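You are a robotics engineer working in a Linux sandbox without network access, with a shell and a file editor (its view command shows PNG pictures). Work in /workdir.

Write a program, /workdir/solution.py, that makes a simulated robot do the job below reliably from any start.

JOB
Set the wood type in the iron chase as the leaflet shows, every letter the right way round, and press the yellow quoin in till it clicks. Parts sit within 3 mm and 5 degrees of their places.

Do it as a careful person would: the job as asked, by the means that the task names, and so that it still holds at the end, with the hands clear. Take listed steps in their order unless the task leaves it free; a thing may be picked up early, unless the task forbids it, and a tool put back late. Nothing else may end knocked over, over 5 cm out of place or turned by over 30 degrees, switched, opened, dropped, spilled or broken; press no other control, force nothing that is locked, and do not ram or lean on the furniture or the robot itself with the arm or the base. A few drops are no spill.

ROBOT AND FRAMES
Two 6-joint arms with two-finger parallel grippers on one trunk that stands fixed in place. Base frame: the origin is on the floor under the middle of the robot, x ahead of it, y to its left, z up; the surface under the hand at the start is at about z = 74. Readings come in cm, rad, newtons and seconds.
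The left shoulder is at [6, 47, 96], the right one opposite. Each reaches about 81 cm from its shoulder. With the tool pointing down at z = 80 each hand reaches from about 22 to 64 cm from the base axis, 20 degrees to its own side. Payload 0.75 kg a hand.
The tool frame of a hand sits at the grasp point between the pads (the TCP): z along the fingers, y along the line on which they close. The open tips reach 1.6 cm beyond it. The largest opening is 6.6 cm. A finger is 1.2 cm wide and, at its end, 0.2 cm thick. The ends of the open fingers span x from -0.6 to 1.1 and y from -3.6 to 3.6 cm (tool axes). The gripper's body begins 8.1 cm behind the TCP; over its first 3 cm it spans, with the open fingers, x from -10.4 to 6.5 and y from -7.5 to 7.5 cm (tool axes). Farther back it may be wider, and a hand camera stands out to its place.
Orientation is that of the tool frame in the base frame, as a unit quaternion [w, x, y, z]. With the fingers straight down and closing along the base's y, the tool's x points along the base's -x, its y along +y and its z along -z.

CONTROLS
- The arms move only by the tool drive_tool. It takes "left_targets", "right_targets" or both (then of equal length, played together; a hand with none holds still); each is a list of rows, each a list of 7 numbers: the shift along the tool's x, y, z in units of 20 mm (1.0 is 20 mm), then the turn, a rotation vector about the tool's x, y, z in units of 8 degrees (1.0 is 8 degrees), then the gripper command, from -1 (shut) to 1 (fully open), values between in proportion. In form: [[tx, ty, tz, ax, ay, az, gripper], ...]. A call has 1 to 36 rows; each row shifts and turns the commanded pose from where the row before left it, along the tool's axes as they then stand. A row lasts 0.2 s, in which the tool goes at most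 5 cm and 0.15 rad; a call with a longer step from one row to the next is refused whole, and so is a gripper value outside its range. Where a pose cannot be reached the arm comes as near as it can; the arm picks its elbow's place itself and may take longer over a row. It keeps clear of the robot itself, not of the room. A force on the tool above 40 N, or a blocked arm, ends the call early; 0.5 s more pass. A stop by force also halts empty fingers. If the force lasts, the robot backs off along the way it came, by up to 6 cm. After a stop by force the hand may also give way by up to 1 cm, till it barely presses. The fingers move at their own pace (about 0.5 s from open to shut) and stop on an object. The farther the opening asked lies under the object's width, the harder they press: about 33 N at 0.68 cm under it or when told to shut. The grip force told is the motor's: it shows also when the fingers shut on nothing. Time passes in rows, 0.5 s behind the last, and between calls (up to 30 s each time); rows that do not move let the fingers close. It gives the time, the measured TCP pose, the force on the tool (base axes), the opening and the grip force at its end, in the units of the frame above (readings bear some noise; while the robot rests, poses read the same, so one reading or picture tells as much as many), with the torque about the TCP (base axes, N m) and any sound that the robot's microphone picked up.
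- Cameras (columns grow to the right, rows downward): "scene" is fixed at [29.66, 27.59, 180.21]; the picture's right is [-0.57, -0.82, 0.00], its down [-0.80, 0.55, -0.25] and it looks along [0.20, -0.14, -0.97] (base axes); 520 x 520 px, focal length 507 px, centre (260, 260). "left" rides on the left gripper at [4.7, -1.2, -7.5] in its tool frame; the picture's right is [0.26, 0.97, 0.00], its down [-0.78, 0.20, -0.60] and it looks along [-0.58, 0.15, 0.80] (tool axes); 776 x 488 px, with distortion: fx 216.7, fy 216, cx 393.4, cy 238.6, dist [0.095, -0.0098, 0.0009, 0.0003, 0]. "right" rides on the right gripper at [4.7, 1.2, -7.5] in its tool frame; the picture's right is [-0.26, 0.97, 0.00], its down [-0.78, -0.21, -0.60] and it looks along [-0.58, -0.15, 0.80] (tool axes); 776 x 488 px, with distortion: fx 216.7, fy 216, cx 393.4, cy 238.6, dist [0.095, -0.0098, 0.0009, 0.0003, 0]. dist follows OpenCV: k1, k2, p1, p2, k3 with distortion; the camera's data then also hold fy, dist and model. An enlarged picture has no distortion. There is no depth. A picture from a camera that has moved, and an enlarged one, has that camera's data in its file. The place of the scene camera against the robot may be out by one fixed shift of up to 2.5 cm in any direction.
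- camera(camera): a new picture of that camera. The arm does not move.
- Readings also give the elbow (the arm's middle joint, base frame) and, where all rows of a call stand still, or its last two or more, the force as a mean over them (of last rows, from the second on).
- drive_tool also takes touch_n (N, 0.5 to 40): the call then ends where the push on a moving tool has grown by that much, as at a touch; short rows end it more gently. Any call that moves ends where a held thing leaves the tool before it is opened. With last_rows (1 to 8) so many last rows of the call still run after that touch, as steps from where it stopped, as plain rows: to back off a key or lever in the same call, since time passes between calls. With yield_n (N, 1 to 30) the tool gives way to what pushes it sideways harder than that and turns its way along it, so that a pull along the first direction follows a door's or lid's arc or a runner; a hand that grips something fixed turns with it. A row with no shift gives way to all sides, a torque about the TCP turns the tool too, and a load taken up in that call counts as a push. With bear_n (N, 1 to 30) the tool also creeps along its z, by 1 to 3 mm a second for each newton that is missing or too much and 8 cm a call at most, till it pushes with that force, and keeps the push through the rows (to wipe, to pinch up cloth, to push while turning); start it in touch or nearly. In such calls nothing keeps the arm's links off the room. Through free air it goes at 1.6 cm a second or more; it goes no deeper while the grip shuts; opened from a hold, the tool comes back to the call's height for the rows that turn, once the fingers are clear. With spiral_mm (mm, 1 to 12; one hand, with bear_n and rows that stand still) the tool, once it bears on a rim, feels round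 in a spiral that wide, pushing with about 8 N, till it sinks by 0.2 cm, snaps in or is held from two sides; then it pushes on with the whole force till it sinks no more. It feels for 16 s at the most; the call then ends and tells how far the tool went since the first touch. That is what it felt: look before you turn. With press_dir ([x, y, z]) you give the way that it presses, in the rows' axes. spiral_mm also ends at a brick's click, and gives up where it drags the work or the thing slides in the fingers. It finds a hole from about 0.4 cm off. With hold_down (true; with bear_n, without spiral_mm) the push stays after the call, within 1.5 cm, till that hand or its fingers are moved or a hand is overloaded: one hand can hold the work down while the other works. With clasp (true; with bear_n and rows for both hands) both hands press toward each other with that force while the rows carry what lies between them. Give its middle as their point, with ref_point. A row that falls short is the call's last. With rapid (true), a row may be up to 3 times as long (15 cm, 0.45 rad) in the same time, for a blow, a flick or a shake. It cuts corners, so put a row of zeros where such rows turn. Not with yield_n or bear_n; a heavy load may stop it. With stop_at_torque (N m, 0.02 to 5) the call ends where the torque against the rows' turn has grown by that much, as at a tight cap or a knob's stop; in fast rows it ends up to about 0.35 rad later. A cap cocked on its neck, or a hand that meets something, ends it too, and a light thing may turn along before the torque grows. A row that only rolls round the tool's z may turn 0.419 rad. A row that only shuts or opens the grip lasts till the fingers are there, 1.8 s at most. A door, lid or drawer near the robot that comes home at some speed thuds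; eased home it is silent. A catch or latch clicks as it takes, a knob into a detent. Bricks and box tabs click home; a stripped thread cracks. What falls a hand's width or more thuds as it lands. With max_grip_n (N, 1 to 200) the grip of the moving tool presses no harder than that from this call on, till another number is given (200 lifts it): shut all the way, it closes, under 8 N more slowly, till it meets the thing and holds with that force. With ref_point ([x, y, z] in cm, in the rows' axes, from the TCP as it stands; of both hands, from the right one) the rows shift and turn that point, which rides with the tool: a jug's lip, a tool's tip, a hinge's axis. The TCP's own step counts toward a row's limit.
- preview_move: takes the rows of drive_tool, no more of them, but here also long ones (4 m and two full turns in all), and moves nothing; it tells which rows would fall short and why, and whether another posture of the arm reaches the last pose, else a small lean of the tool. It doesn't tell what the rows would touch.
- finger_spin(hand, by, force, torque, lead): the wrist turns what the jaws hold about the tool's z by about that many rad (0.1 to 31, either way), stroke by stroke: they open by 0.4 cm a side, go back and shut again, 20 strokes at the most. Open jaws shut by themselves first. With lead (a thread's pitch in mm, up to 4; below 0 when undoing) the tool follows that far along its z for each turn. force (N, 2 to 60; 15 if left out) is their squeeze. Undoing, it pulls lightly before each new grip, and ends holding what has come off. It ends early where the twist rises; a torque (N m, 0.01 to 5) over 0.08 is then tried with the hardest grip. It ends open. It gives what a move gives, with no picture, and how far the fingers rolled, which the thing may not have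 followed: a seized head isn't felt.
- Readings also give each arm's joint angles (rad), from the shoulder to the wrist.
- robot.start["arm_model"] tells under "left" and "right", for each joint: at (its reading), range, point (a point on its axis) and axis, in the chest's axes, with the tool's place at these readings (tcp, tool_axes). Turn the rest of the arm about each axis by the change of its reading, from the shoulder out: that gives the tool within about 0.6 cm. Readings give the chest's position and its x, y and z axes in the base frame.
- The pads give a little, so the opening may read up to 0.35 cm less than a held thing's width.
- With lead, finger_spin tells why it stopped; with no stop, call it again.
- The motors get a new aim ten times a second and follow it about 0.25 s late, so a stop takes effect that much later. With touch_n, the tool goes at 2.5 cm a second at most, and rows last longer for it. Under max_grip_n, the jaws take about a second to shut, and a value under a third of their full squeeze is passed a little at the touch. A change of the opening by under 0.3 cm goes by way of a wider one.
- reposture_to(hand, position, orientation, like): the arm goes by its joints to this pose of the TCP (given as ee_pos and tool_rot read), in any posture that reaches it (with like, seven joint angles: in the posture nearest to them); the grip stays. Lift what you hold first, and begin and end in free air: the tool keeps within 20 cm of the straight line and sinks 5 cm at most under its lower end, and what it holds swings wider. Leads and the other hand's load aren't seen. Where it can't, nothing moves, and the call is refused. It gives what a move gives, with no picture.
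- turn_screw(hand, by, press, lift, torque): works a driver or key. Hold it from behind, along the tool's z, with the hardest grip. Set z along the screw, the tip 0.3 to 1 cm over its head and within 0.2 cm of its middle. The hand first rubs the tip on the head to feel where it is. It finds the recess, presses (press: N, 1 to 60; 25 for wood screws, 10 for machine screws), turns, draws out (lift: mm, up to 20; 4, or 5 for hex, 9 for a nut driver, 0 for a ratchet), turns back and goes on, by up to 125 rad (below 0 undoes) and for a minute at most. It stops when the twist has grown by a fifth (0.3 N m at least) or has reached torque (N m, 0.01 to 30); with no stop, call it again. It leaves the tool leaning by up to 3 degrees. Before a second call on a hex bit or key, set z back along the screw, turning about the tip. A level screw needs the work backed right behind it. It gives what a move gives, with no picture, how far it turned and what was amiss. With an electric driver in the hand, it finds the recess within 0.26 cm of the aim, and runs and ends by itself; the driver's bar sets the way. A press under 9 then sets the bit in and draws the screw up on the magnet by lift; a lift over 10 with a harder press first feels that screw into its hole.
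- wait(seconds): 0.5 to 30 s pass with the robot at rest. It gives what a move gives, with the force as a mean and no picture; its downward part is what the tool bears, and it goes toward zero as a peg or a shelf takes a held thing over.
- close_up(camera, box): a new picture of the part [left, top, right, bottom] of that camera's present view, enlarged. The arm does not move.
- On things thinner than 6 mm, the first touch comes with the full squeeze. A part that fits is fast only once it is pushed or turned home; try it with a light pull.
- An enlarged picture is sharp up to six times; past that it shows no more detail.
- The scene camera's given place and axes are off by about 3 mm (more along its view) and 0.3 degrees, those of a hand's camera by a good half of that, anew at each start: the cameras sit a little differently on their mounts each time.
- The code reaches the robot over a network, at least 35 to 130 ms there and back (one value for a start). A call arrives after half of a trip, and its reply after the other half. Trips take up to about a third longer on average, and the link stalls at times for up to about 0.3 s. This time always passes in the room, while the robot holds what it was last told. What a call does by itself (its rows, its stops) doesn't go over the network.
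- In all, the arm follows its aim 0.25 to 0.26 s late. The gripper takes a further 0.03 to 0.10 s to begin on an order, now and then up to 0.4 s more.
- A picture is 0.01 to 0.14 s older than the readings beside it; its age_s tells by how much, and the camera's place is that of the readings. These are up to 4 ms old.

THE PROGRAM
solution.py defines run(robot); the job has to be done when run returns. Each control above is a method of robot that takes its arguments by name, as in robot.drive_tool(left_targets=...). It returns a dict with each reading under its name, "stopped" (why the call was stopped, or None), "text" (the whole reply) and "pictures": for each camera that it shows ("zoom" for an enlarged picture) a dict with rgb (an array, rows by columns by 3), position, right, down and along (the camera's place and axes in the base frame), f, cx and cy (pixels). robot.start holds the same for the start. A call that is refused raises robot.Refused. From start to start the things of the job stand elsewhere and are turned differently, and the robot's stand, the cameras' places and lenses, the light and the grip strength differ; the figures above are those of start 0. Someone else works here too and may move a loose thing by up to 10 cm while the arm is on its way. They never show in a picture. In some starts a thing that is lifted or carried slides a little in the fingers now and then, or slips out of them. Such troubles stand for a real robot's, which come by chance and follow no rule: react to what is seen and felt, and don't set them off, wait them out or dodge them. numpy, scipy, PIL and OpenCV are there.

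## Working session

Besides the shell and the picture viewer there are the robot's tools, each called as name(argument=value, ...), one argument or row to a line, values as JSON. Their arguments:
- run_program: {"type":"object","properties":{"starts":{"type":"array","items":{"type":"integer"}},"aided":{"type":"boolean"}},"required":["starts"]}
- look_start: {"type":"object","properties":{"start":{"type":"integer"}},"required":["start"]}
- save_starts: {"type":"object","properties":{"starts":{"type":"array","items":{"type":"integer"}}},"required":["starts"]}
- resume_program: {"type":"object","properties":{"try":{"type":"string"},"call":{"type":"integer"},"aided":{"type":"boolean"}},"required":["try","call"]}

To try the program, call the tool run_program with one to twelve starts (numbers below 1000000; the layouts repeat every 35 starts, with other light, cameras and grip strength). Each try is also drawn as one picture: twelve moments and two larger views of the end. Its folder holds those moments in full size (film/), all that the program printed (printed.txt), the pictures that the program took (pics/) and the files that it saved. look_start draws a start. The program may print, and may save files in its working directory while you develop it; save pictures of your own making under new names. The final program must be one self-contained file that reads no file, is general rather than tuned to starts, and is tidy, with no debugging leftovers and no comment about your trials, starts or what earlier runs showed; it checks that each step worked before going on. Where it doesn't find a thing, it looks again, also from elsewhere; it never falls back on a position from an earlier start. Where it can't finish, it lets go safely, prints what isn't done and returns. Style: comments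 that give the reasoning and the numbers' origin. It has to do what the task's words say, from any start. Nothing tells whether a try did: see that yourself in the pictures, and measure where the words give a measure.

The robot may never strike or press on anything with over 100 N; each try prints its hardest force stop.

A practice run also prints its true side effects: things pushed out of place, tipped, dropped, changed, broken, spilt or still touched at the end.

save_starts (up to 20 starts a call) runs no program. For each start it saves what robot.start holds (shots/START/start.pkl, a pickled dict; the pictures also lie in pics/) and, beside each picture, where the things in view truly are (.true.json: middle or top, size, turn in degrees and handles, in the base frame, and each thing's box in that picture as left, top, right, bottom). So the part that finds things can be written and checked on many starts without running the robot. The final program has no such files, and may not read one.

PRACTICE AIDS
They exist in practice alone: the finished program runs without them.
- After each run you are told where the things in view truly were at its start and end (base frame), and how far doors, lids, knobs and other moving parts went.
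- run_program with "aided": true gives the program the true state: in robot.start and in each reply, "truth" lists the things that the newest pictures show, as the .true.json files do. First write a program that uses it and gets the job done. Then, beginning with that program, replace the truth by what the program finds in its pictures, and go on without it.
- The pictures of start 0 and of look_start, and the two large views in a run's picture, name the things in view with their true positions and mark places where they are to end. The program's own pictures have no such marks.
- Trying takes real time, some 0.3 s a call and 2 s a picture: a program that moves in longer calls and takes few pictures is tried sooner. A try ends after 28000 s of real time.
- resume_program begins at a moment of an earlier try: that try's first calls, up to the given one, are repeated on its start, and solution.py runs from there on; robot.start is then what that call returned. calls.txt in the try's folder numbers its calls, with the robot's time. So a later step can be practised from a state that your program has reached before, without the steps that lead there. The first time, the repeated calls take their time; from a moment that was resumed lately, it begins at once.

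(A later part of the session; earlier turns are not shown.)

```bash
cd /workdir; cat src/a_geometry.py src/b_things.py
```

```text
import itertools

import cv2
import numpy as np
from scipy.spatial.transform import Rotation

# ======================================================================================
# Geometry. Poses are 4 x 4 matrices; most helpers also take stacks of them.
# ======================================================================================

EX, EY, EZ = np.eye(3)
DEG = np.pi / 180
SIGNS = np.array(list(itertools.product((-1, 1), repeat=3)))


def rot(vector):
    vector = np.array(vector, float)
    return Rotation.from_rotvec(vector.reshape(-1, 3)).as_matrix().reshape(vector.shape + (3,))


def rotvec(R):
    return Rotation.from_matrix(R.reshape(-1, 3, 3)).as_rotvec().reshape(R.shape[:-1])


def length(v):
    return np.linalg.norm(v, axis=-1)


def unit(v):
    return v / np.maximum(length(v), 1e-9)[..., None]


def pose(p=(0, 0, 0), R=np.eye(3)):
    T = np.zeros(np.broadcast_shapes(np.shape(p)[:-1], R.shape[:-2]) + (4, 4))
    T[..., :3, :3], T[..., :3, 3], T[..., 3, 3] = R, p, 1
    return T


def inv(T):
    R = T[..., :3, :3].swapaxes(-1, -2)
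    return pose(-(R @ T[..., :3, 3:])[..., 0], R)


def apply(T, points):
    points = np.asarray(points)
    if T.ndim == 2:
        return points @ T[:3, :3].T + T[:3, 3]
    return points @ T[..., :3, :3].swapaxes(-1, -2) + T[..., None, :3, 3]


def shifted(T, shift):
    return pose(T[..., :3, 3] + shift, T[..., :3, :3])


def turned(T, turn, about):
    return pose(about, rot(turn)) @ shifted(T, -np.asarray(about, float))


def moved(T, step):
    """T after a shift step[:3] and a turn step[3:] about its own origin, in world axes."""
    return pose(T[:3, 3] + step[:3], rot(step[3:]) @ T[:3, :3])


def offset(T, T0):
    """The step that takes T0 to T."""
    return np.r_[T[:3, 3] - T0[:3, 3], rotvec(T[:3, :3] @ T0[:3, :3].T)]


def turn_between(a, b):
    """The rotation vector that takes the direction a to b."""
    axis = np.cross(a, b)
    return unit(axis) * np.arctan2(length(axis), np.dot(a, b))


def box_distance(points, half):
    """Signed distance of points from a box about the origin."""
    d = np.abs(points) - half
    return length(np.maximum(d, 0)) + np.minimum(d.max(-1), 0)


# ======================================================================================
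# The things of the job. The world frame has its origin on the mat where the middle of the
# chase lies at first, x toward the red bar and z up. Sizes (cm) were measured in pictures.
# ======================================================================================

UNKNOWN, TABLE, MAT, RIM, IRON, IRON_SIDE, BED, RED, YELLOW, WOOD, INK, BROWN, HAND = range(13)
PALETTE = np.array([
    (100, 100, 100), (115, 115, 115), (62, 95, 72), (195, 155, 105), (88, 88, 90), (35, 35, 36),
    (165, 165, 165), (165, 60, 60), (210, 170, 65), (175, 125, 72), (66, 62, 60), (125, 84, 60),
    (30, 30, 30)])

MAT_HEIGHT = 74.9                       # above the floor: the table and a board of 0.9
TABLE_Z, BED_Z, WALL_Z = -0.9, 0.3, 1.5
BOARD = (-20.5, 11.5, -32.0, 32.0)      # x from, x to, y from, y to
INNER_X, INNER_Y, WALL = 7.7, 8.3, 1.38  # half sizes of the chase's opening; its wall's width
BLOCK_DEPTH, BLOCK_HEIGHT, RELIEF = 3.4, 2.3, 0.3
STRIP = (1.7, 16.4, 1.15)
QUOIN, KNOB = (1.6, 16.4, 1.1), (1.1, 3.2, 1.1)
BEVEL = 0.02                            # rounded edges make a block look this much smaller
QUOIN_X = -6.85                         # the middle of the yellow band

# The leaflet's rows as the robot sees them, from the far wall on and from left to right.
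ROWS = ("YRREM", "*DNA*", "THGIRB")

# For each block: its width, then the outline of its (mirrored) letter and of the holes in
# it, as pairs of right and up in 0.1 mm.
LETTERS = {
    "A": (3.6, "-158 -149 -99 -149 -79 -96 79 -96 99 -149 158 -149 43 149 -43 149", "-56 -41 0 104 56 -41"),
    "B": (2.9, "123 -149 123 149 -17 149 -93 110 -93 15 -120 -6 -120 -110 -46 -149",
          "66 39 -5 39 -36 63 -10 93 66 93", "66 -92 -29 -92 -64 -76 -64 -46 -38 -18 66 -18"),
    "D": (2.8, "117 -149 117 149 -39 149 -117 108 -117 -108 -39 -149",
          "61 -93 -33 -93 -61 -69 -61 69 -33 93 61 93"),
    "E": (2.7, "113 -149 113 149 -111 149 -111 93 56 93 56 28 -75 28 -75 -28 56 -28 56 -93 -111 -93 -111 -149"),
    "G": (3.1, "-131 66 -78 66 -32 93 31 93 76 66 76 -62 30 -92 -25 -92 -71 -71 -71 -47 3 -47 3 10 -131 10 "
               "-131 -103 -43 -149 43 -149 131 -100 131 100 43 149 -43 149 -131 108"),
    "H": (3.25, "-139 -149 -84 -149 -84 -29 84 -29 84 -149 139 -149 139 149 84 149 84 29 -84 29 -84 149 -139 149"),
    "I": (1.6, "-28 -149 28 -149 28 149 -28 149"),
    "M": (4.4, "-198 -149 -141 -149 -141 78 0 -82 141 78 141 -149 198 -149 198 149 122 149 0 5 -122 149 -198 149"),
    "N": (3.2, "-139 -149 -75 -149 81 55 81 -149 139 -149 139 149 75 149 -81 -55 -81 149 -139 149"),
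    "R": (3.0, "127 -149 127 149 -48 149 -125 109 -123 5 -45 -33 -136 -149 -69 -149 31 -33 72 -33 72 -149",
          "72 24 -35 24 -71 42 -71 74 -38 93 72 93"),
    "T": (2.55, "-27 -149 27 -149 27 92 105 92 105 149 -105 149 -105 92 -27 92"),
    "Y": (3.3, "-28 -149 28 -149 28 -17 146 149 84 149 0 29 -84 149 -146 149 -28 -17"),
    "*": (3.4, "149 0 66 27 105 105 27 66 0 149 -27 66 -105 105 -66 27 -149 0 -66 -27 -105 -105 -27 -66 "
               "0 -149 27 -66 105 -105 66 -27"),
}
# How many turns about the vertical leave a part looking the same.
FOLD = {"H": 2, "I": 2, "N": 2, "*": 4, "strip": 2, "quoin": 2}


def rect(x0, x1, y0, y1):
    return [(x0, y0), (x1, y0), (x1, y1), (x0, y1)]


def centred(size):
    return rect(-size[0] / 2, size[0] / 2, -size[1] / 2, size[1] / 2)


def level(loops, z, colour):
    """One level face. An outline runs counter-clockwise and a hole clockwise."""
    return [([[(x, y, z) for x, y in loop] for loop in loops], colour)]


def prism(loops, z0, z1, colour, side=None):
    faces = level(loops, z1, colour) + level([loop[::-1] for loop in loops], z0, colour)
    for loop in loops:
        for a, b in zip(loop, loop[1:] + loop[:1]):
            faces.append(([[(*a, z0), (*b, z0), (*b, z1), (*a, z1)]], side or colour))
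    return faces


class Shape:
    """Coloured flat faces, with points along their edges for finding them in a picture."""

    def __init__(self, faces, spacing=0.2):
        self.loops = [[np.array(loop, float) for loop in loops] for loops, _ in faces]
        self.colours = np.array([colour for _, colour in faces])
        outlines = [loops[0] for loops in self.loops]
        self.normals = unit(np.array([np.cross(v, np.roll(v, -1, 0)).sum(0) for v in outlines]))
        self.anchors = np.array([v[0] for v in outlines])
        low, high = np.vstack(outlines).min(0), np.vstack(outlines).max(0)
        self.corners = (low + high + SIGNS * (high - low)) / 2
        edges = []
        for face, loops in enumerate(self.loops):
            for loop in loops:
                for a, b in zip(loop, np.roll(loop, -1, 0)):
                    n = max(1, round(length(b - a) / spacing))
                    edges += [(*(a + (b - a) * (k + 0.5) / n), *unit(b - a), face) for k in range(n)]
        edges = np.array(edges)
        self.points, self.directions = edges[:, :3], edges[:, 3:6]
        self.faces = edges[:, 6].astype(int)


class Body:
    def __init__(self, shape, T):
        self.shape, self.T = shape, T


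class Kind:
    """One sort of part. Its frame is in the middle of its box, with the axes of the world
    when it lies at its place. boxes holds the middle and half size of each solid piece."""

    def __init__(self, name):
        self.name, self.fold = name, FOLD.get(name, 1)
        self.long = name not in LETTERS
        self.marks = []
        if self.long:
            size, self.colour = (STRIP, BROWN) if name == "strip" else (QUOIN, YELLOW)
        else:
            width, *outlines = LETTERS[name]
            size, self.colour = (BLOCK_DEPTH, width, BLOCK_HEIGHT - RELIEF), WOOD
            pairs = [np.array(text.split(), float).reshape(-1, 2) / 100 for text in outlines]
            self.marks, rise = [[(up, -right) for right, up in loop] for loop in pairs], RELIEF
        if name == "quoin":
            self.marks, rise = [centred(KNOB)], KNOB[2]
        self.half = np.array(size) / 2
        top = self.half[2]
        faces = prism([centred(2 * (self.half - BEVEL * (not self.long)))], -top, top, self.colour)
        self.boxes = [(np.zeros(3), self.half)]
        if self.marks:
            faces += prism(self.marks, top, top + rise, RED if name == "*" else INK)
            self.boxes.append((EZ * (top + rise / 2), np.r_[np.abs(self.marks[0]).max(0), rise / 2]))
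        self.shape = Shape(faces)
        self.corners = np.vstack([middle + SIGNS * half for middle, half in self.boxes])
        # A bare strip is also the same upside down.
        self.likes = [rot(EZ * 2 * np.pi * k / self.fold) for k in range(self.fold)]
        if name == "strip":
            self.likes += [R @ rot(EY * np.pi) for R in self.likes]

    def bottom(self, T):
        return apply(T, self.corners)[..., 2].min(-1)

    def top(self, T):
        return apply(T, self.corners)[..., 2].max(-1)


KINDS = {name: Kind(name) for name in (*LETTERS, "strip", "quoin")}
BLOCKS = [KINDS[name] for name in LETTERS]


class Place:
    """Where a part belongs. step is the leaflet's order of rows, strips and quoin."""

    def __init__(self, name, x, y, step):
        self.kind, self.step = KINDS[name], step
        self.in_chase = pose((x, y, BED_Z + self.kind.half[2]))

    @property
    def T(self):
        return CHASE.T @ self.in_chase


def lay_out_places():
    places, x = [], INNER_X
    for number, row in enumerate(ROWS):
        if number:
            places.append(Place("strip", x - STRIP[0] / 2, 0, 2 * number - 1))
            x -= STRIP[0]
        y = STRIP[1] / 2
        for letter in row:
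            width = LETTERS[letter][0]
            places.append(Place(letter, x - BLOCK_DEPTH / 2, y - width / 2, 2 * number))
            y -= width
        x -= BLOCK_DEPTH
    return places + [Place("quoin", QUOIN_X, 0, 5)]


OPENING, CHASE_OUTLINE = centred((2 * INNER_X, 2 * INNER_Y)), centred((2 * (INNER_X + WALL), 2 * (INNER_Y + WALL)))

# The table and the mat on its board stay where they are. The chase lies loose on the mat.
BENCH = Body(Shape(level([rect(-60, 60, -90, 90)], TABLE_Z, TABLE)
                   + prism([rect(*BOARD)], TABLE_Z, -0.02, RIM)
                   + level([rect(*np.add(BOARD, (0.38, -0.38, 0.36, -0.36)))], 0, MAT), spacing=0.4), pose())
CHASE = Body(Shape(prism([CHASE_OUTLINE, OPENING[::-1]], 0, WALL_Z - 0.03, IRON, IRON_SIDE)
                   + level([OPENING], BED_Z, BED)
                   + level([rect(8.0, 8.8, -5.0, 5.0)], WALL_Z - 0.02, RED)
                   + level([rect(-7.44, -6.26, -7.87, 7.87)], BED_Z + 0.02, YELLOW), spacing=0.3), pose())

# A finger in the tool's frame, with the inner side of its tip at y = 0. Each cross-section
# holds z, x from, x to, inner y and outer y.
FINGER = ((1.68, -0.1, 0.94, 0.0, 0.15), (-3.15, -1.78, 1.94, 0.46, 2.17), (-4.6, -2.6, 2.6, 0.47, 2.45),
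          (-5.4, -2.8, 2.85, 0.48, 2.5), (-8.1, -2.1, 2.1, 0.5, 2.55))
TIP, TIP_HALF = np.array([0.42, 0, 1.68]), 0.52      # between the fingers' ends; half their width


def finger_rings(side):
    return np.array([[(x, side * y, z) for x, y in rect(*extent)[::side]] for z, *extent in FINGER])


def build_finger(side):
    rings = finger_rings(side)
    faces = [[rings[0]]]
    for u, v in zip(rings, rings[1:]):
        faces += [[[u[i], u[i - 1], v[i - 1], v[i]]] for i in range(4)]
    shape = Shape([(loops, HAND) for loops in faces], spacing=0.07)
    # Only the ends are known well enough to be sought in a picture.
    end = shape.points[:, 2] > -1.2
    shape.points, shape.directions, shape.faces = shape.points[end], shape.directions[end], shape.faces[end]
    return shape


FINGER_SHAPES = {side: build_finger(side) for side in (1, -1)}


def fingers(tool, gap):
    return [Body(shape, tool @ pose(EY * side * gap / 2)) for side, shape in FINGER_SHAPES.items()]


def hand_outline():
    """Points on the fingers' edges and on the rail, camera and bracket behind them, and for each
    point which way it goes as the fingers open."""
    points, sides = [], []
    for z in TIP[2] - np.array([0, 0.35, 0.7, 1.1, 1.6, 2.2, 3.0, 3.9, 4.8, 6.3, 7.1, 8.4]):
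        x0, x1, inner, outer = (np.interp(-z, -np.array(FINGER)[:, 0], column) for column in np.array(FINGER).T[1:])
        for side in (1, -1):
            points += [(x, side * y, z) for x, y in rect(x0, x1, inner, outer) + [((x0 + x1) / 2, outer)]]
            sides += [side] * 5
    points += [(x, y, -8.1) for x in (-1.9, 1.9) for y in np.linspace(-7.5, 7.5, 9)]
    points += [(x, y, z) for x, z in ((4.7, -7.2), (6.5, -8.2), (6.5, -9.6), (-6.0, -9.4), (-8.1, -9.5),
                                      (-10.2, -9.75), (-11.4, -12.4)) for y in (-2.5, 0, 2.5)]
    return np.array(points), np.outer(sides + [0] * (len(points) - len(sides)), EY / 2)


HAND_OUTLINE = hand_outline()


def hand_points(gap):
    return HAND_OUTLINE[0] + np.multiply.outer(gap, HAND_OUTLINE[1])


class Leaflet:
    """The leaflet stands on the table and leans back. T is the middle of its lower edge."""
    WIDTH, SLOPE = 42.0, 0.4

    def __init__(self, T):
        self.T = T

    def depth(self, points):
        """How far points lie behind its face; beside it, less the farther off they are."""
        x, y, z = np.moveaxis(apply(inv(self.T), points), -1, 0)
        return x - self.SLOPE * z - 3 * np.maximum(np.abs(y) - self.WIDTH / 2 - 1.0, 0)


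def grid_points():
    """Points on the mat's printed lines, between the crossings, and the lines' directions."""
    cells = [(i, j) for i in range(-10, 5) for j in range(-15, 16)]
    points = np.array([(i + 0.5, j, 0) for i, j in cells] + [(i + 1, j - 0.5, 0) for i, j in cells])
    return points * 2.003 + 0.515 * EY, np.repeat([EX, EY], len(cells), 0)


PLACES, GRID = lay_out_places(), grid_points()


def beyond_opening(points):
    """How far points lie outside the chase's opening, seen from above."""
    local = (np.asarray(points)[..., :2] - CHASE.T[:2, 3]) @ CHASE.T[:2, :2]
    return (np.abs(local) - (INNER_X, INNER_Y)).max(-1)


def ground(x, y, margin=0.0):
    """The height of the bare bench and chase; raised areas count as wider by margin."""
    beyond = beyond_opening((x, y))
    if beyond < WALL + margin:
        return BED_Z if beyond < -margin else WALL_Z
    on_board = BOARD[0] - margin < x < BOARD[1] + margin and abs(y) < BOARD[3] + margin
    return 0.0 if on_board else TABLE_Z
```

```bash
cd /workdir; cat src/f_arm.py src/e_kinematics.py
```

```text
# ======================================================================================
# Driving an arm. Two things stand between an order and the fingertips. The joints stick
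# within a band about their aim, which the readings show. And the fingertips aren't where
# they are read, which the hand's camera shows.
# ======================================================================================

STIFFNESS = np.array([80.0, 80.0, 80.0, 35.0, 20.0, 20.0])      # N m per rad
STICKING = np.array([4.5, 15.0, 7.0, 3.0, 3.0, 5.0]) * 1e-3     # half that band, in rad
SCATTER = np.array([1.2, 1.5, 5.0, 3.0, 4.0, 3.0]) * 1e-3       # of where a joint comes to rest
FULL_GAP = 6.6
HAND_BOX = [120, 20, 660, 360]      # the part of a hand camera's view with the fingers and what lies ahead
# Expected errors of: the joints' zeros, their sag for each N m, the robot's place in the
# world (the scene camera may be 2.5 cm out), and the camera's place on the hand.
EXPECTED = np.r_[0.015, 0.015, 0.02, 0.06, 0.04, 0.03, 1e-5, 1e-3, 2e-3, 3e-3, 3e-3, 1e-5,
                 1.5, 1.5, 0.5, 0.006, 0.006, 0.008, 0.2, 0.2, 0.2, 0.003, 0.003, 0.003]
NO_FORCE = np.zeros(3)
GATE, PARKED = (34, 26, 98, -0.7), (4, 24, 100, -1.65)  # an arm parks by way of the first at the second


class Setback(Exception):
    """A step didn't work, and the bench has to be looked over before the next."""


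def read_pose(reply, hand):
    return pose(reply[hand + "_ee_pos"], Rotation.from_quat(np.roll(reply[hand + "_tool_rot"], -1)).as_matrix())


def between(T0, T1, stride):
    """Poses on the straight way from T0 to T1, stride cm or a matching turn apart."""
    step = offset(T1, T0)
    n = int(max(length(step[:3]), 20 * length(step[3:])) / stride) + 1
    return [moved(T0, step * k / n) for k in range(1, n + 1)]


class Arm:
    def __init__(self, robot, name):
        self.robot, self.name, self.side = robot, name, 1 if name == "left" else -1
        self.shoulder = SHOULDER * (1, self.side, 1)
        self.ordered = read_pose(robot.start, name)
        self.mount = inv(self.ordered) @ View.of(robot.start["pictures"][name]).T
        self.base = self.errors = self.doubt = None
        self.start_afresh(pose())
        self.lag = np.c_[np.array([0, 0.01, 0, 0, 0, 0]), STICKING]     # each joint's sag and width
        self.lag_doubt = np.array([np.diag([0.015, 0.15 * width]) ** 2 for width in STICKING])
        self.opening, self.force, self.parked = FULL_GAP, NO_FORCE, False
        self.load, self.seat = None, None       # the part that is held, and its pose in the tool's frame
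        self.taken_at = None                    # the tool's pose and the load's lowest height at the grasp
        self.clicked = self.calibrated = False
        self.read(robot.start)

    def read(self, reply):
        self.q = joints_for(self.shoulder, read_pose(reply, self.name))
        self.gap, self.reply = reply[self.name + "_finger_gap"], reply
        heard = " ".join(line for line in reply["text"].splitlines() if line.startswith("heard"))
        self.clicked = (self.clicked or "snap" in heard or "click" in heard) and "pop" not in heard

    # ---- where the hand truly is -----------------------------------------------------

    def start_afresh(self, base):
        """Forgets the calibration. base is the pose of the robot in the world, as far as it is known."""
        self.base, self.errors, self.doubt = base, np.zeros(24), np.diag(EXPECTED ** 2)

    def slip(self, q):
        """By how much the joints' true angles exceed their readings q."""
        tool, axes, points = chain(self.shoulder, q)
        return self.errors[:6] + self.errors[6:12] * weight_torques(axes, points, tool)

    @property
    def stand(self):
        return moved(self.base, self.errors[12:18])

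    def tool_at(self, q):
        return self.stand @ chain(self.shoulder, q + self.slip(q))[0]

    @property
    def tool(self):
        return self.tool_at(self.q)

    @property
    def lens(self):
        """The camera's pose in the tool's frame."""
        return moved(self.mount, self.errors[18:])

    def joints(self, T):
        """The readings at which the tool truly has the pose T."""
        q = joints_for(self.shoulder, inv(self.stand) @ T)
        return q - self.slip(q)

    def strain(self, T):
        """For each of these poses: 0 if it is easy to reach, about 1 with the arm stretched or the hand
        close to the robot's stand, and infinite beyond that."""
        T = inv(self.stand) @ T
        q = joints_for(self.shoulder, T)
        read = q - self.errors[:6]
        within = ((np.minimum(q, read) > LOWEST) & (np.maximum(q, read) < HIGHEST)).all(-1)
        costs = np.where(within, np.clip(1 - (q[..., 2] - LOWEST[2]) / 0.35, 0, 1) ** 2, np.inf)
        near = within & (T[:, 0, 3] < TRUNK_X + 17)
        x, _, z = np.moveaxis(apply(np.float32(T[near]), np.float32(hand_points(FULL_GAP))), -1, 0)
        clear = np.maximum(x - TRUNK_X, z - TRUNK_Z).min(-1)
        costs[near] += np.where(clear > 0, np.clip(1 - clear, 0, 1), np.inf)
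        return costs

    def photograph(self):
        """A view from the hand's camera, posed as well as the calibration so far allows."""
        view = View.of(self.robot.close_up(camera=self.name, box=HAND_BOX)["pictures"]["zoom"])
        self.q = joints_for(self.shoulder, view.T @ inv(self.mount))
        view.T = self.tool @ self.lens
        return view

    def camera_slopes(self):
        """How the camera's pose changes with each of the errors."""
        tool, axes, points = chain(self.shoulder, self.q + self.slip(self.q))
        torques, stand = weight_torques(axes, points, tool), self.stand
        eye, axes, points = (stand @ tool @ self.lens)[:3, 3], axes @ stand[:3, :3].T, apply(stand, points)
        by_joints = np.c_[np.cross(axes, eye - points), axes].T
        by_stand = np.block([[np.eye(3), np.cross(np.eye(3), eye - stand[:3, 3]).T], [np.zeros((3, 3)), np.eye(3)]])
        return np.hstack([by_joints, by_joints * torques, by_stand, np.kron(np.eye(2), (stand @ tool)[:3, :3])])

    def camera_spread(self):
        """The expected error of the camera's pose, as a step."""
        slopes = self.camera_slopes()
        return np.sqrt(np.diag(slopes @ self.doubt @ slopes.T))

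    def blur(self):
        """By about what angle a drawing of the camera's view may be out, for things 20 cm away."""
        spread = self.camera_spread()
        return spread[3:].max() + spread[:3].max() / 20

    def see(self, surprise, covariance):
        """Learns from the step by which the camera was seen to be off."""
        if length(surprise[3:]) > 6 * self.blur() + DEG:
            self.doubt[:6, :6] += np.diag(EXPECTED[:6] ** 2) / 4      # the joints' zeros were trusted too far
        self.learn(self.camera_slopes(), surprise, covariance)

    def learn(self, slopes, surprise, covariance):
        """One step of a Kalman filter on the errors."""
        gain = self.doubt @ slopes.T @ np.linalg.inv(slopes @ self.doubt @ slopes.T + covariance)
        self.errors = self.errors + gain @ surprise
        self.doubt = self.doubt - gain @ slopes @ self.doubt
        self.doubt = (self.doubt + self.doubt.T) / 2

    # ---- moving ----------------------------------------------------------------------

    def call(self, control, **arguments):
        try:
            self.read(control(**arguments))
        except self.robot.Refused as refusal:
            raise Setback(f"refused: {refusal}") from None
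        if self.reply["stopped"]:
            self.ordered, self.force = read_pose(self.reply, self.name), NO_FORCE
            raise Setback(self.reply["stopped"])

    def drive(self, rows):
        grip = float(2 * self.opening / FULL_GAP - 1)
        rows = [[*map(float, row / np.repeat((2, 8 * DEG), 3)), grip] for row in rows]
        self.call(self.robot.drive_tool, **{self.name + "_targets": rows})

    def grip(self, opening):
        self.opening = min(opening, FULL_GAP)
        self.drive([np.zeros(6)])

    def send(self, aims):
        """Plays joint aims as rows, with steps between where the rows would be too long."""
        rows, poses = [], [self.ordered]
        last = joints_for(self.shoulder, self.ordered)
        for aim in aims:
            for n in itertools.count(1):
                more = [chain(self.shoulder, last + (aim - last) * k / n)[0] for k in range(1, n + 1)]
                steps = [inv(a) @ b for a, b in zip(poses[-1:] + more, more)]
                steps = np.array([np.r_[T[:3, 3], rotvec(T[:3, :3])] for T in steps])
                if length(steps[:, :3]).max() < 4.5 and length(steps[:, 3:]).max() < 0.145:
                    break
            rows, poses, last = rows + list(steps), poses + more, aim
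        for first in range(0, len(rows), 36):
            self.drive(rows[first:first + 36])
            self.ordered = poses[min(first + 36, len(rows))]

    def follow(self, path, force=NO_FORCE, free=True):
        """Leads the joints through the readings in path. Each joint that is to move is aimed past its
        goal by the width it sticks, and all against their sag. The push at the fingertips changes to
        force (N) on the way. After a move that nothing hindered (free), what is left teaches sag and width."""
        start, aims, ways = self.q, [], np.zeros(6)
        turning = start
        tool, axes, points = chain(self.shoulder, path[-1])
        give = np.cross(axes, (apply(tool, TIP) - points) / 100) @ self.stand[:3, :3].T / STIFFNESS[:, None]
        for k, q in enumerate(path):
            going = np.abs(q - turning) > 0.6 * SCATTER
            ways, turning = np.where(going, np.sign(q - turning), ways), np.where(going, q, turning)
            push = self.force + (force - self.force) * (k + 1) / len(path)
            aims.append(q + ways * self.lag[:, 1] - self.lag[:, 0] + give @ push)
            aims[-1][2] = max(aims[-1][2], STRAIGHT_ELBOW)
        self.lag_doubt += np.diag([0.02, 0.004]) ** 2 * min(length(q - start), 1.0)
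        self.force, self.parked = np.array(force, float), False
        self.send(aims + aims[-1:])
        if free and not self.force.any():
            self.learn_lag(self.q - path[-1], ways)

    def learn_lag(self, left, ways):
        """A Kalman filter for each joint that has moved. A miss far beyond the scatter means that
        something held the arm back, and teaches nothing."""
        slopes = np.c_[np.ones(6), -ways]
        spread = np.einsum("ji,jik,jk->j", slopes, self.lag_doubt, slopes) + SCATTER ** 2
        if (np.abs(left) > 3 * np.sqrt(spread) + STICKING)[ways != 0].sum() > 1:
            return
        for j in np.nonzero(ways)[0]:
            doubt = self.lag_doubt[j]
            gain = doubt @ slopes[j] / spread[j]
            self.lag[j] = np.clip(self.lag[j] + gain * left[j], (-0.035, 0.3 * STICKING[j]), (0.035, 1.6 * STICKING[j]))
            self.lag_doubt[j] = doubt - np.outer(gain, slopes[j] @ doubt) + np.diag([0.4, 0.1]) * SCATTER[j] ** 2

    def path_through(self, poses):
        """Readings for a run of near poses, with the tool's roll kept from wrapping round."""
        path = np.unwrap([self.q] + [self.joints(T) for T in poses], axis=0)[1:]
        path[:, 5] = np.clip(path[:, 5], -3.0, 3.0)
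        return path

    def slide(self, T, stride=0.6, **options):
        """Goes straight to the tool pose T."""
        self.follow(self.path_through(between(self.tool, T, stride)), **options)

    def is_over(self, T):
        """Whether the tool is turned about like these poses, and about above them."""
        tool = self.tool
        return ((length(T[..., :2, 3] - tool[:2, 3]) < 1.5)
                & ((T[..., :3, :3] * tool[:3, :3]).sum((-1, -2)) > 1 + 2 * np.cos(15 * DEG)))

    def bodies(self):
        """The two fingers and the load, if any, where they are now."""
        if self.load is None:
            return fingers(self.tool, self.gap)
        self.load.T = self.tool @ self.seat
        return fingers(self.tool, self.gap) + [self.load]

    def points(self):
        """The outline of the hand and its load, in the tool's frame."""
        hand = hand_points(max(self.gap, self.opening))
        return hand if self.load is None else np.vstack([hand, apply(self.seat, self.load.kind.corners)])

    def raised(self, T, floor):
        """T, lifted till all of the hand and its load is above floor."""
        return shifted(T, EZ * max(floor - apply(T, self.points())[:, 2].min(), 0))

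    def travel(self, T, floor, leaflet):
        """Rises above floor and crosses over to T. The wrist goes straight, which keeps it within reach,
        and the tool's roll goes the way that its range allows. The lowest point sinks no lower than
        at either end, and all gives way to the leaflet."""
        start, outline = self.raised(self.tool, floor), self.points()
        path = list(self.path_through(between(self.tool, start, 1.2)))
        rolls = path[-1][5], self.joints(T)[5]
        heights = [apply(X, outline)[:, 2].min() for X in (start, T)]
        wrists = [apply(X, -HAND_LENGTH * EZ) for X in (start, T)]
        tilt = turn_between(start[:3, 2], T[:3, 2])
        n = int(max(length(wrists[1] - wrists[0]) / 2.5, length(tilt) / 0.08, abs(rolls[1] - rolls[0]) / 0.13)) + 3
        for share in (1 - np.cos(np.pi * np.arange(1, n + 1) / n)) / 2:
            X = pose(wrists[0] + (wrists[1] - wrists[0]) * share, rot(tilt * share) @ start[:3, :3])
            X = X @ pose(HAND_LENGTH * EZ)
            roll = rolls[0] + (rolls[1] - rolls[0]) * share
            X = X @ pose(R=rot(EZ * (roll - self.joints(X)[5])))
            X = shifted(X, EZ * (heights[0] + (heights[1] - heights[0]) * share - apply(X, outline)[:, 2].min()))
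            back = max(leaflet.depth(apply(X, outline)).max() + 8 * share * (1 - share), 0)
            q = self.joints(shifted(X, -back * leaflet.T[:3, 0]))
            path.append(np.r_[q[:5], roll])
        self.follow(path)

    def fixed_pose(self, x, y, z, heading):
        """Readings for the fingers pointing down at a point of the base frame, mirrored for the right arm."""
        return joints_for(self.shoulder, pose((x, y * self.side, z), rot(EZ * heading * self.side) @ DOWN))

    def anchor(self):
        """Rows are relative, so the order has to be known: after a stop this sets it anew."""
        T = chain(self.shoulder, self.q - self.lag[:, 0])[0]
        self.call(self.robot.reposture_to, hand=self.name, position=T[:3, 3].tolist(),
                  orientation=np.roll(Rotation.from_matrix(T[:3, :3]).as_quat(), 1).tolist(),
                  like=list(self.reply[self.name + "_joint angles"]))
        self.ordered = T

    def park(self, floor, leaflet):
        """Folds the arm beside the trunk, out of the scene camera's and the other arm's way."""
        if not self.parked:
            gate = self.fixed_pose(*GATE)
            if leaflet:
                self.travel(self.tool_at(gate), floor, leaflet)
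            self.follow([gate, self.fixed_pose(*PARKED)])
            self.parked = True

    def unpark(self):
        if self.parked:
            self.follow([self.fixed_pose(*GATE)])

# ======================================================================================
# The arm's geometry, worked out from robot.start["arm_model"]. The joints are: heading,
# shoulder, elbow, forearm roll, wrist pitch and tool roll.
# ======================================================================================

SHOULDER = np.array([6.0, 47.0, 96.0])      # the left one; the right is its mirror image
UPPER_ARM, FOREARM, HAND_LENGTH = np.array([5.955, 0, 30.0]), 30.0, 19.98
JOINT_AXES = np.array([EZ, EY, EY, EZ, EY, EZ])
LINKS = np.array([0 * EZ, UPPER_ARM, FOREARM * EZ, 0 * EZ, 0 * EZ, HAND_LENGTH * EZ])
# The joints' ranges, less a margin for errors; a nearly straight elbow or wrist is hard to steer.
LOWEST, HIGHEST = np.array([-2.9, -1.7, 0.42, -1.4, 0.2, -2.92]), np.array([2.9, 1.17, 2.62, 1.4, 1.7, 2.92])
STRAIGHT_ELBOW = 0.3
TRUNK_X, TRUNK_Z = 18.5, 86.5               # 1 cm farther from the robot's stand than preview_move allows
DOWN = np.diag([-1.0, 1.0, -1.0])


def chain(shoulder, q):
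    """The tool's pose, and each joint's axis and a point on it."""
    R, p, axes, points = np.eye(3), shoulder, [], []
    for turn, axis, link in zip(rot(JOINT_AXES * q[:, None]), JOINT_AXES, LINKS):
        axes.append(R @ axis)
        points.append(p)
        R = R @ turn
        p = p + R @ link
    return pose(p, R), np.array(axes), np.array(points)


def joints_for(shoulder, T):
    """The joint angles, elbow up, for one tool pose or a stack. Out of reach the elbow is straight."""
    wrist = T[..., :3, 3] - T[..., :3, 2] * HAND_LENGTH - shoulder
    upper, kink = length(UPPER_ARM), np.arctan2(UPPER_ARM[0], UPPER_ARM[2])
    bend = np.arccos(np.clip((length(wrist) ** 2 - upper ** 2 - FOREARM ** 2) / (2 * upper * FOREARM), -1, 1))
    heading = np.arctan2(wrist[..., 1], wrist[..., 0])
    pitch = (np.arctan2(length(wrist[..., :2]), wrist[..., 2])
             - np.arctan2(FOREARM * np.sin(bend), upper + FOREARM * np.cos(bend)))
    outward = np.stack([np.cos(heading), np.sin(heading), 0 * heading], -1)
    forearm = outward * np.sin(pitch + bend)[..., None] + EZ * np.cos(pitch + bend)[..., None]
    sideways = np.cross(EZ, outward)
    M = np.stack([np.cross(sideways, forearm), sideways, forearm], -2) @ T[..., :3, :3]
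    return np.stack([heading, pitch - kink, bend + kink, np.arctan2(M[..., 1, 2], M[..., 0, 2]),
                     np.arccos(np.clip(M[..., 2, 2], -1, 1)), np.arctan2(M[..., 2, 1], -M[..., 2, 0])], -1)


def weight_torques(axes, points, tool):
    """Roughly the torque (N m) of the arm's own weight on each joint."""
    masses = ((1.2, (points[1] + points[2]) / 2, 2), (1.0, (points[2] + points[3]) / 2, 3),
              (1.0, tool[:3, 3] - 13 * tool[:3, 2], 6))
    return sum(0.0981 * mass * (np.cross(middle - points, -EZ) * axes).sum(1) * (np.arange(6) < carriers)
               for mass, middle, carriers in masses)
```

```bash
cd /workdir; cat src/g_scene.py
```

```text
# ======================================================================================
# What is known of the bench, and how pictures keep it true.
# ======================================================================================

TILE = 28.0     # cm across an enlarged picture of the scene camera: about 18 pixels to the cm
SURE, LIKELY, DOUBTFUL = 0.75, 0.6, 0.42    # shares of matching edge points; a wrong letter gets 0.3 to 0.65


class Scene:
    def __init__(self, robot):
        self.robot, self.parts = robot, []
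        self.eye = None         # the scene camera's pose
        self.leaflet = None
        self.stale = False      # whether something is known to have got away
        self.leads = []         # spots where the scene camera shows wood that it can't make out
        CHASE.T = pose()

    def bodies(self, *left_out):
        return [body for body in (BENCH, CHASE, *self.parts) if body not in left_out]

    def missing(self):
        """The kinds of which fewer have been found than the leaflet lists."""
        return [kind for kind in KINDS.values() if self.surplus(kind) < 0]

    def surplus(self, kind):
        return sum(part.kind is kind for part in self.parts) - sum(place.kind is kind for place in PLACES)

    def in_sight(self, view, spots):
        """Those spots that a view shows steeply enough, and not on the leaflet, whose pictures are
        coloured like the parts themselves."""
        far = np.inf if view.T is self.eye else 1.8 * view.T[2, 3]
        return [spot for spot in spots if self.leaflet.depth(spot) < -1 and length(spot - view.T[:3, 3]) < far]

    def admit(self, part):
        """Adds a part unless its spot is taken. Of too many of one kind, the least certain is dropped."""
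        if all(other.distance(part.middle) > 0.3 for other in self.parts):
            self.parts.append(part)
            if self.surplus(part.kind) > 0:
                self.parts.remove(min((p for p in self.parts if p.kind is part.kind),
                                      key=lambda p: p.match + 0.2 * p.by_hand + 0.5 * p.upright))

    def forget(self, part):
        self.parts.remove(part)
        self.stale = True

    # ---- the scene camera ------------------------------------------------------------

    def enlarge(self, plain, point, width):
        """An enlarged picture, width cm across, about a point."""
        half = min(width * plain.scale(point), plain.width) / 2
        middle = np.clip(plain.pixels(point), half, np.array([plain.width, plain.height]) - half)
        box = [float(v) for v in (*(middle - half), *(middle + half))]
        view = View.of(self.robot.close_up(camera="scene", box=box)["pictures"]["zoom"])
        view.T = plain.T
        return view

    def find_chase(self):
        """Finds the green mat with the chase on it. Returns the pose of the robot's base, or None."""
        plain = View.of(self.robot.camera(camera="scene")["pictures"]["scene"])
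        given = plain.T
        plain.T = shifted(given, (-46, 0, -MAT_HEIGHT))     # the middle of the arms' reach
        plain.T = inv(find_mat(plain)) @ plain.T
        wide = self.enlarge(plain, np.array([-4.5, 0, 0]), 76)
        # Seen from a metre away, a slight tilt and a shift look alike, so the given tilt is kept.
        for reaches, expected in (((14, 10, 6), 2), ((4, 3), 1)):
            freedom = {wide: np.array([expected] * 3 + [0.005, 0.005, 0.02 * expected]), CHASE: freedom_of(0.03, 0.1, True)}
            matches = fit(wide, [BENCH, CHASE], freedom, reaches)[0]
        if matches.get(BENCH, UNSEEN)[0] < DOUBTFUL:
            return None
        self.eye = plain.T = wide.T
        self.leaflet = find_leaflet(plain)
        base = self.eye @ inv(given)
        heading = rot(EZ * rotvec(base[:3, :3])[2])
        chase = inv(base)[:3, 3] * (1, 1, 0) + EZ * MAT_HEIGHT
        return pose(-heading @ chase, heading)

    def survey(self):
        """With the arms parked: checks the known parts and seeks the others. What a hand has seen is
        kept even if it doesn't show, as it may be hidden from here. Returns such parts."""
        plain = View.of(self.robot.camera(camera="scene")["pictures"]["scene"])
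        plain.T, tiles = self.eye, []
        wanted = [part.middle for part in self.parts] + self.in_sight(plain, block_spots(plain, self.bodies()))

        def closer(point, radius):
            around = point + radius * np.vstack([np.eye(3)[:2], -np.eye(3)[:2]])
            around = np.vstack([around[plain.shows(around)], point])
            for tile in tiles:
                if tile.shows(around, 0).all():
                    return tile
            # A new picture leans toward the other things that are to be seen.
            near = np.array([p for p in wanted + [point] if length(p - point) < 0.7 * TILE])
            lean = near.mean(0) - point
            tiles.append(self.enlarge(plain, point + unit(lean) * min(length(lean), TILE / 2 - radius - 1), TILE))
            return tiles[-1]

        self.check_chase(plain, closer)
        unseen = [part for part in self.parts if not self.confirm(part, closer)]
        self.parts = [part for part in self.parts if part.by_hand or part not in unseen]
        self.detect(plain, closer)
        self.leads = [spot for spot in self.in_sight(plain, block_spots(plain, self.bodies(), True))
                      if all(length((spot - part.middle)[:2]) > 1.5 for part in self.parts)][:4]
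        self.stale = False
        return [part for part in unseen if part in self.parts]

    def confirm(self, part, closer):
        """Whether a part is still there. The hands' cameras measure better, so its pose is
        changed only if it has clearly moved."""
        radius, others = part.kind.half[1] + 2.5, self.bodies(part)
        close, twin = closer(part.middle, radius).window(part.middle, 18, 2 * radius + 2), Part(part.kind, part.T)
        least, twin.flat = min(LIKELY, part.match - 0.25), part.flat
        part.seen = fit(close, others + [twin], {twin: freedom_of(0.15, 2, part.flat)}, (5, 3))[0].get(twin, UNSEEN)[0]
        if part.seen < least:
            twin.T = part.T
            part.seen = refine(close, twin, others, (6, 4, 3))
        if part.seen >= least and length((twin.middle - part.middle)[:2]) > 0.3:
            part.T, part.flat = twin.T, twin.flat
        return part.seen >= least

    def check_chase(self, plain, closer):
        """Makes sure that the chase is where it was, or seeks it anew on the mat."""
        before = CHASE.T
        for _ in range(2):
            if self.follow_chase(closer(CHASE.T[:3, 3], 12), [])[0] > LIKELY:
                return
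            self.move_chase(find_gap(plain))
        self.move_chase(before)

    def move_chase(self, T):
        """What lies in the chase goes along with it."""
        for part in self.parts:
            if beyond_opening(part.middle) < 0:
                part.T = T @ inv(CHASE.T) @ part.T
        CHASE.T = T

    def follow_chase(self, view, hand):
        before = CHASE.T
        found = self.refit(view, CHASE, self.bodies(CHASE) + hand, True)
        T, CHASE.T = CHASE.T, before
        self.move_chase(T)
        return found

    def detect(self, view, closer, hand=()):
        """Adds the parts that a view shows. closer gives the best picture of a point."""
        def known():
            return self.bodies() + list(hand)

        def consider(part, least):
            if part is not None and min(part.match, part.purity) > (LIKELY if hand else least):
                part.by_hand = bool(hand)
                self.admit(part)

        # Packed type is hard to make out afresh, so what is missing is first sought at its place.
        for place in PLACES:
            part, radius = Part(place.kind, place.T), place.kind.half[1] + 2.5
            if (self.surplus(part.kind) < 0 and view.shows(apply(part.T, part.kind.corners)).sum() > 3
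                    and all(other.distance(part.middle) > 0.3 for other in self.parts)):
                close = closer(part.middle, radius).window(part.middle, 18, 2 * radius + 2)
                share, count = fit(close, known() + [part], {part: freedom_of(0.15, 2, True)}, (5, 3))[0].get(part, UNSEEN)
                part.match, part.flat = share * (count > 40), True
                part.purity = coverage(close, warmth(close, known(), part.kind.colour), part)[1]
                consider(part, LIKELY)
        for kind in self.missing():
            for T in bar_spots(view, known(), kind) if kind.long else ():
                if self.surplus(kind) < 0 and self.in_sight(view, [T[:3, 3]]):
                    consider(match_bar(closer(T[:3, 3], 10.5), T, kind, known()), 0.55)
        # First all letters compete for each spot. What is left over must be one of those still missing,
        # and may be in poor light.
        for first in (True, False):
            tried = []
            while len(tried) < (40 if first else 10) and (wanted := [kind for kind in self.missing() if not kind.long]):
                spots = [spot for spot in self.in_sight(view, block_spots(view, known(), not first))
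                         if all(length(spot - old) > 1 for old in tried)]
                if not spots:
                    break
                for spot in spots if first else spots[:1]:
                    tried.append(spot)
                    if all(length((spot - part.middle)[:2]) > 1.5 for part in self.parts):
                        part = self.identify(closer(spot, 4.5), spot, known(), BLOCKS if first else wanted)
                        consider(part, LIKELY if first else DOUBTFUL)

    @staticmethod
    def identify(view, spot, known, kinds):
        best = None
        for turns, leans in ((UPRIGHT, UPRIGHT), (UPRIGHT, LEANS), (ON_SIDE, UPRIGHT)):
            if best is None or min(best.match, best.purity) < 0.8:
                part = match_block(view, spot, known, kinds, turns, leans)
                best = part if best is None or part is not None and part.score > best.score else best
        return best

    # ---- the hands' cameras ----------------------------------------------------------

    def look(self, arm, *subjects):
        """Takes a picture from a hand. It improves the arm's calibration and the poses of the load, of the
        things nearby and of subjects, which may have moved more than the others.
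        Returns the view and whether the bench was recognised."""
        view, rough = arm.photograph(), arm.blur() > 1.5 * DEG
        recognised, chase_shows = self.align(view, arm, subjects, rough)
        if chase_shows and not recognised and not rough:
            # Either the chase has been pushed, or the arm isn't where it is thought to be.
            pushed = self.follow_chase(view, arm.bodies()[:2])[0] > SURE
            recognised = self.align(view, arm, subjects + (CHASE,), not pushed)[0]
        hand = arm.bodies()[:2]
        if recognised and CHASE in subjects:
            self.follow_chase(view, hand)
        if arm.load is not None:
            self.follow_load(view, arm, self.bodies(arm.load) + hand)
        for part in subjects:
            if part is not CHASE:
                self.follow_part(view, part, self.bodies(part) + hand)
        return view, recognised

    def align(self, view, arm, subjects, rough):
        """Fits a hand's view together with the things in it, and teaches the arm where it truly is.
        Returns whether the bench was recognised, and whether much of the chase should show."""
        expected, carried = view.T, arm.bodies()
        spread = 3 * arm.camera_spread() + freedom_of(0.1, 0.4)
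        if rough:
            spread = freedom_of(2, 4.5) * (1, 1, 0.5, 1, 1, 1)
            aim_view(view, self.bodies(arm.load), carried, spread)
        near = [part for part in self.parts if part is not arm.load
                and length(part.middle - view.T[:3, 3]) < 26 + part.kind.half[1]
                and view.shows(apply(part.T, part.kind.corners)).sum() > 4]
        before = {body: body.T for body in (CHASE, *near)}
        play = 0.15 if CHASE in subjects else 0.03
        freedom = {view: spread, CHASE: freedom_of(play, 3 * play, True),
                   **{part: freedom_of(0.06, 1, part.flat) for part in near}}
        reaches = (12, 6, 3) if rough or CHASE in subjects or arm.blur() > 0.4 * DEG else (6, 3)
        matches, covariances = fit(view, self.bodies(arm.load) + carried, freedom, reaches, carried)
        shares, counts = np.transpose([matches.get(body, UNSEEN) for body in (BENCH, CHASE)])
        # A wide search may settle on the edges of shadows, so it has to match better.
        recognised = counts.sum() > 50 and shares @ counts > LIKELY * counts.sum()
        recognised &= not rough or counts[1] > 100 and shares[1] > SURE
        if recognised:
            arm.see(offset(view.T, expected), 4 * covariances[view] + np.diag(freedom_of(0.02, 0.07) ** 2))
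        for body, T in before.items():
            share, count = matches.get(body, UNSEEN)
            self.stale |= recognised and body not in subjects and count > 80 and share < 0.25
            if not recognised or share < LIKELY:
                body.T = T
        view.T = arm.tool @ arm.lens
        return recognised, counts[1] > 150

    @staticmethod
    def refit(view, body, others, flat=False):
        """Fits a body, with a wider search if it isn't found at once. Returns its match."""
        start, best = body.T, (-1, 0, body.T)
        for reaches, freedom in (((8, 5, 3), (0.2, 4)), ((30, 20, 12, 6, 3), (0.5, 12))):
            body.T = start
            freedom = freedom_of(freedom[0] / 2, freedom[1] / 8, True) if flat else freedom_of(*freedom)
            found = fit(view, others + [body], {body: freedom}, reaches)[0].get(body, UNSEEN)
            best = max(best, (*found, body.T), key=lambda result: result[0])
            if best[0] > SURE or not found[1]:
                break
        body.T = best[2] if best[0] > (LIKELY if flat else DOUBTFUL) else start
        return best[:2]

    def follow_load(self, view, arm, others):
        arm.load.seen = self.refit(view, arm.load, others)[0]
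        arm.seat = inv(arm.tool) @ arm.load.T

    def follow_part(self, view, part, others):
        """Fits a part that lies somewhere, or forgets it if it should show and doesn't."""
        before = part.T
        part.seen, count = self.refit(view, part, others)
        if count < 25:
            part.T = before
            return
        reading = part if part.kind.long else self.reread(view, part, others)
        for each in (part, reading):
            each.T, each.seen, each.match, each.by_hand = reading.T, reading.seen, reading.seen, True
        if reading.kind is not part.kind:
            self.forget(part)
            return self.admit(reading)
        if part.seen < DOUBTFUL:
            return self.forget(part)
        # One picture tells the distance of a bar and the tilt of anything poorly. But whatever a part can
        # lean on is 0.9 cm high at least, so one that seems to lie nearly flat does. And a bar that lay
        # flat before is taken to lie so still, unless that matches clearly worse.
        laid = Part(part.kind, turned(part.T, tilt_of(part.T), part.middle))
        bottom, ray = part.kind.bottom(laid.T), part.middle - view.T[:3, 3]
        hover = bottom - support(np.r_[part.middle[:2], bottom], [b for b in others if isinstance(b, Part)], -0.3)
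        slope = np.abs(part.T[2, :3] - laid.T[2, :3]) * 2 * part.kind.half
        nearly = slope.max() < 0.55 and abs(hover) < (0.5 if part.kind.long else 0.35)
        part.flat = nearly or part.flat and part.kind.long
        if part.flat:
            laid.T = shifted(laid.T, -ray * hover / ray[2])
            share = fit(view, others + [laid], {laid: freedom_of(0.2, 3, True)}, (5, 3))[0].get(laid, UNSEEN)[0]
            part.flat = nearly or share > part.seen - 0.15
            part.T = laid.T if part.flat else part.T

    def reread(self, view, part, others):
        """Makes sure from near by which letter a block bears and which way round it lies.
        Returns the best reading; the one so far is given up only for one that is clearly better."""
        def fitted(kind, T):
            rival = Part(kind, T)
            rival.seen = self.refit(view, rival, others)[0] * (not shows_ink(view, rival, others))
            return rival

        def merit(reading):
            if reading.kind is part.kind:
                return reading.seen + 0.05 * (length(reading.step_from(part.T)[3:]) < 45 * DEG)
            # Without its letter in sight, a block can't be told from the others of about its width.
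            return reading.seen - 0.2 * (unit(view.T[:3, 3] - reading.middle) @ reading.T[:3, 2] < 0.25)

        readings = [part]
        part.seen *= not shows_ink(view, part, others)
        if (part.seen < SURE or not part.upright) and (rival := self.identify(view, part.middle, others, BLOCKS)):
            readings.append(fitted(rival.kind, rival.T))
        # Many edges of a letter are the same upside down, so both ways are fitted from the best pose.
        best = None
        while best is not (best := max(readings, key=merit)):
            if best.kind.fold == 1 and best.seen > DOUBTFUL and len(readings) < 4:
                readings.append(fitted(best.kind, best.T @ pose(R=rot(EZ * np.pi))))
        return best if best.seen > LIKELY else part

    def find_fingers(self, arm, view):
        """Teaches an empty arm where its camera sits, from where its fingers show."""
        hand = arm.bodies()
        before = [finger.T for finger in hand]
        freedom = {finger: freedom_of(0.3, 0.01) for finger in hand}
        matches = fit(view, self.bodies() + hand, freedom, (14, 8, 5, 3))[0]
        if all(matches.get(finger, UNSEEN)[0] > LIKELY for finger in hand):
            shift = np.mean([(inv(T) @ finger.T)[:3, 3] for finger, T in zip(hand, before)], 0)
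            arm.learn(np.eye(24)[18:21], -shift, 0.05 ** 2 * np.eye(3))
```

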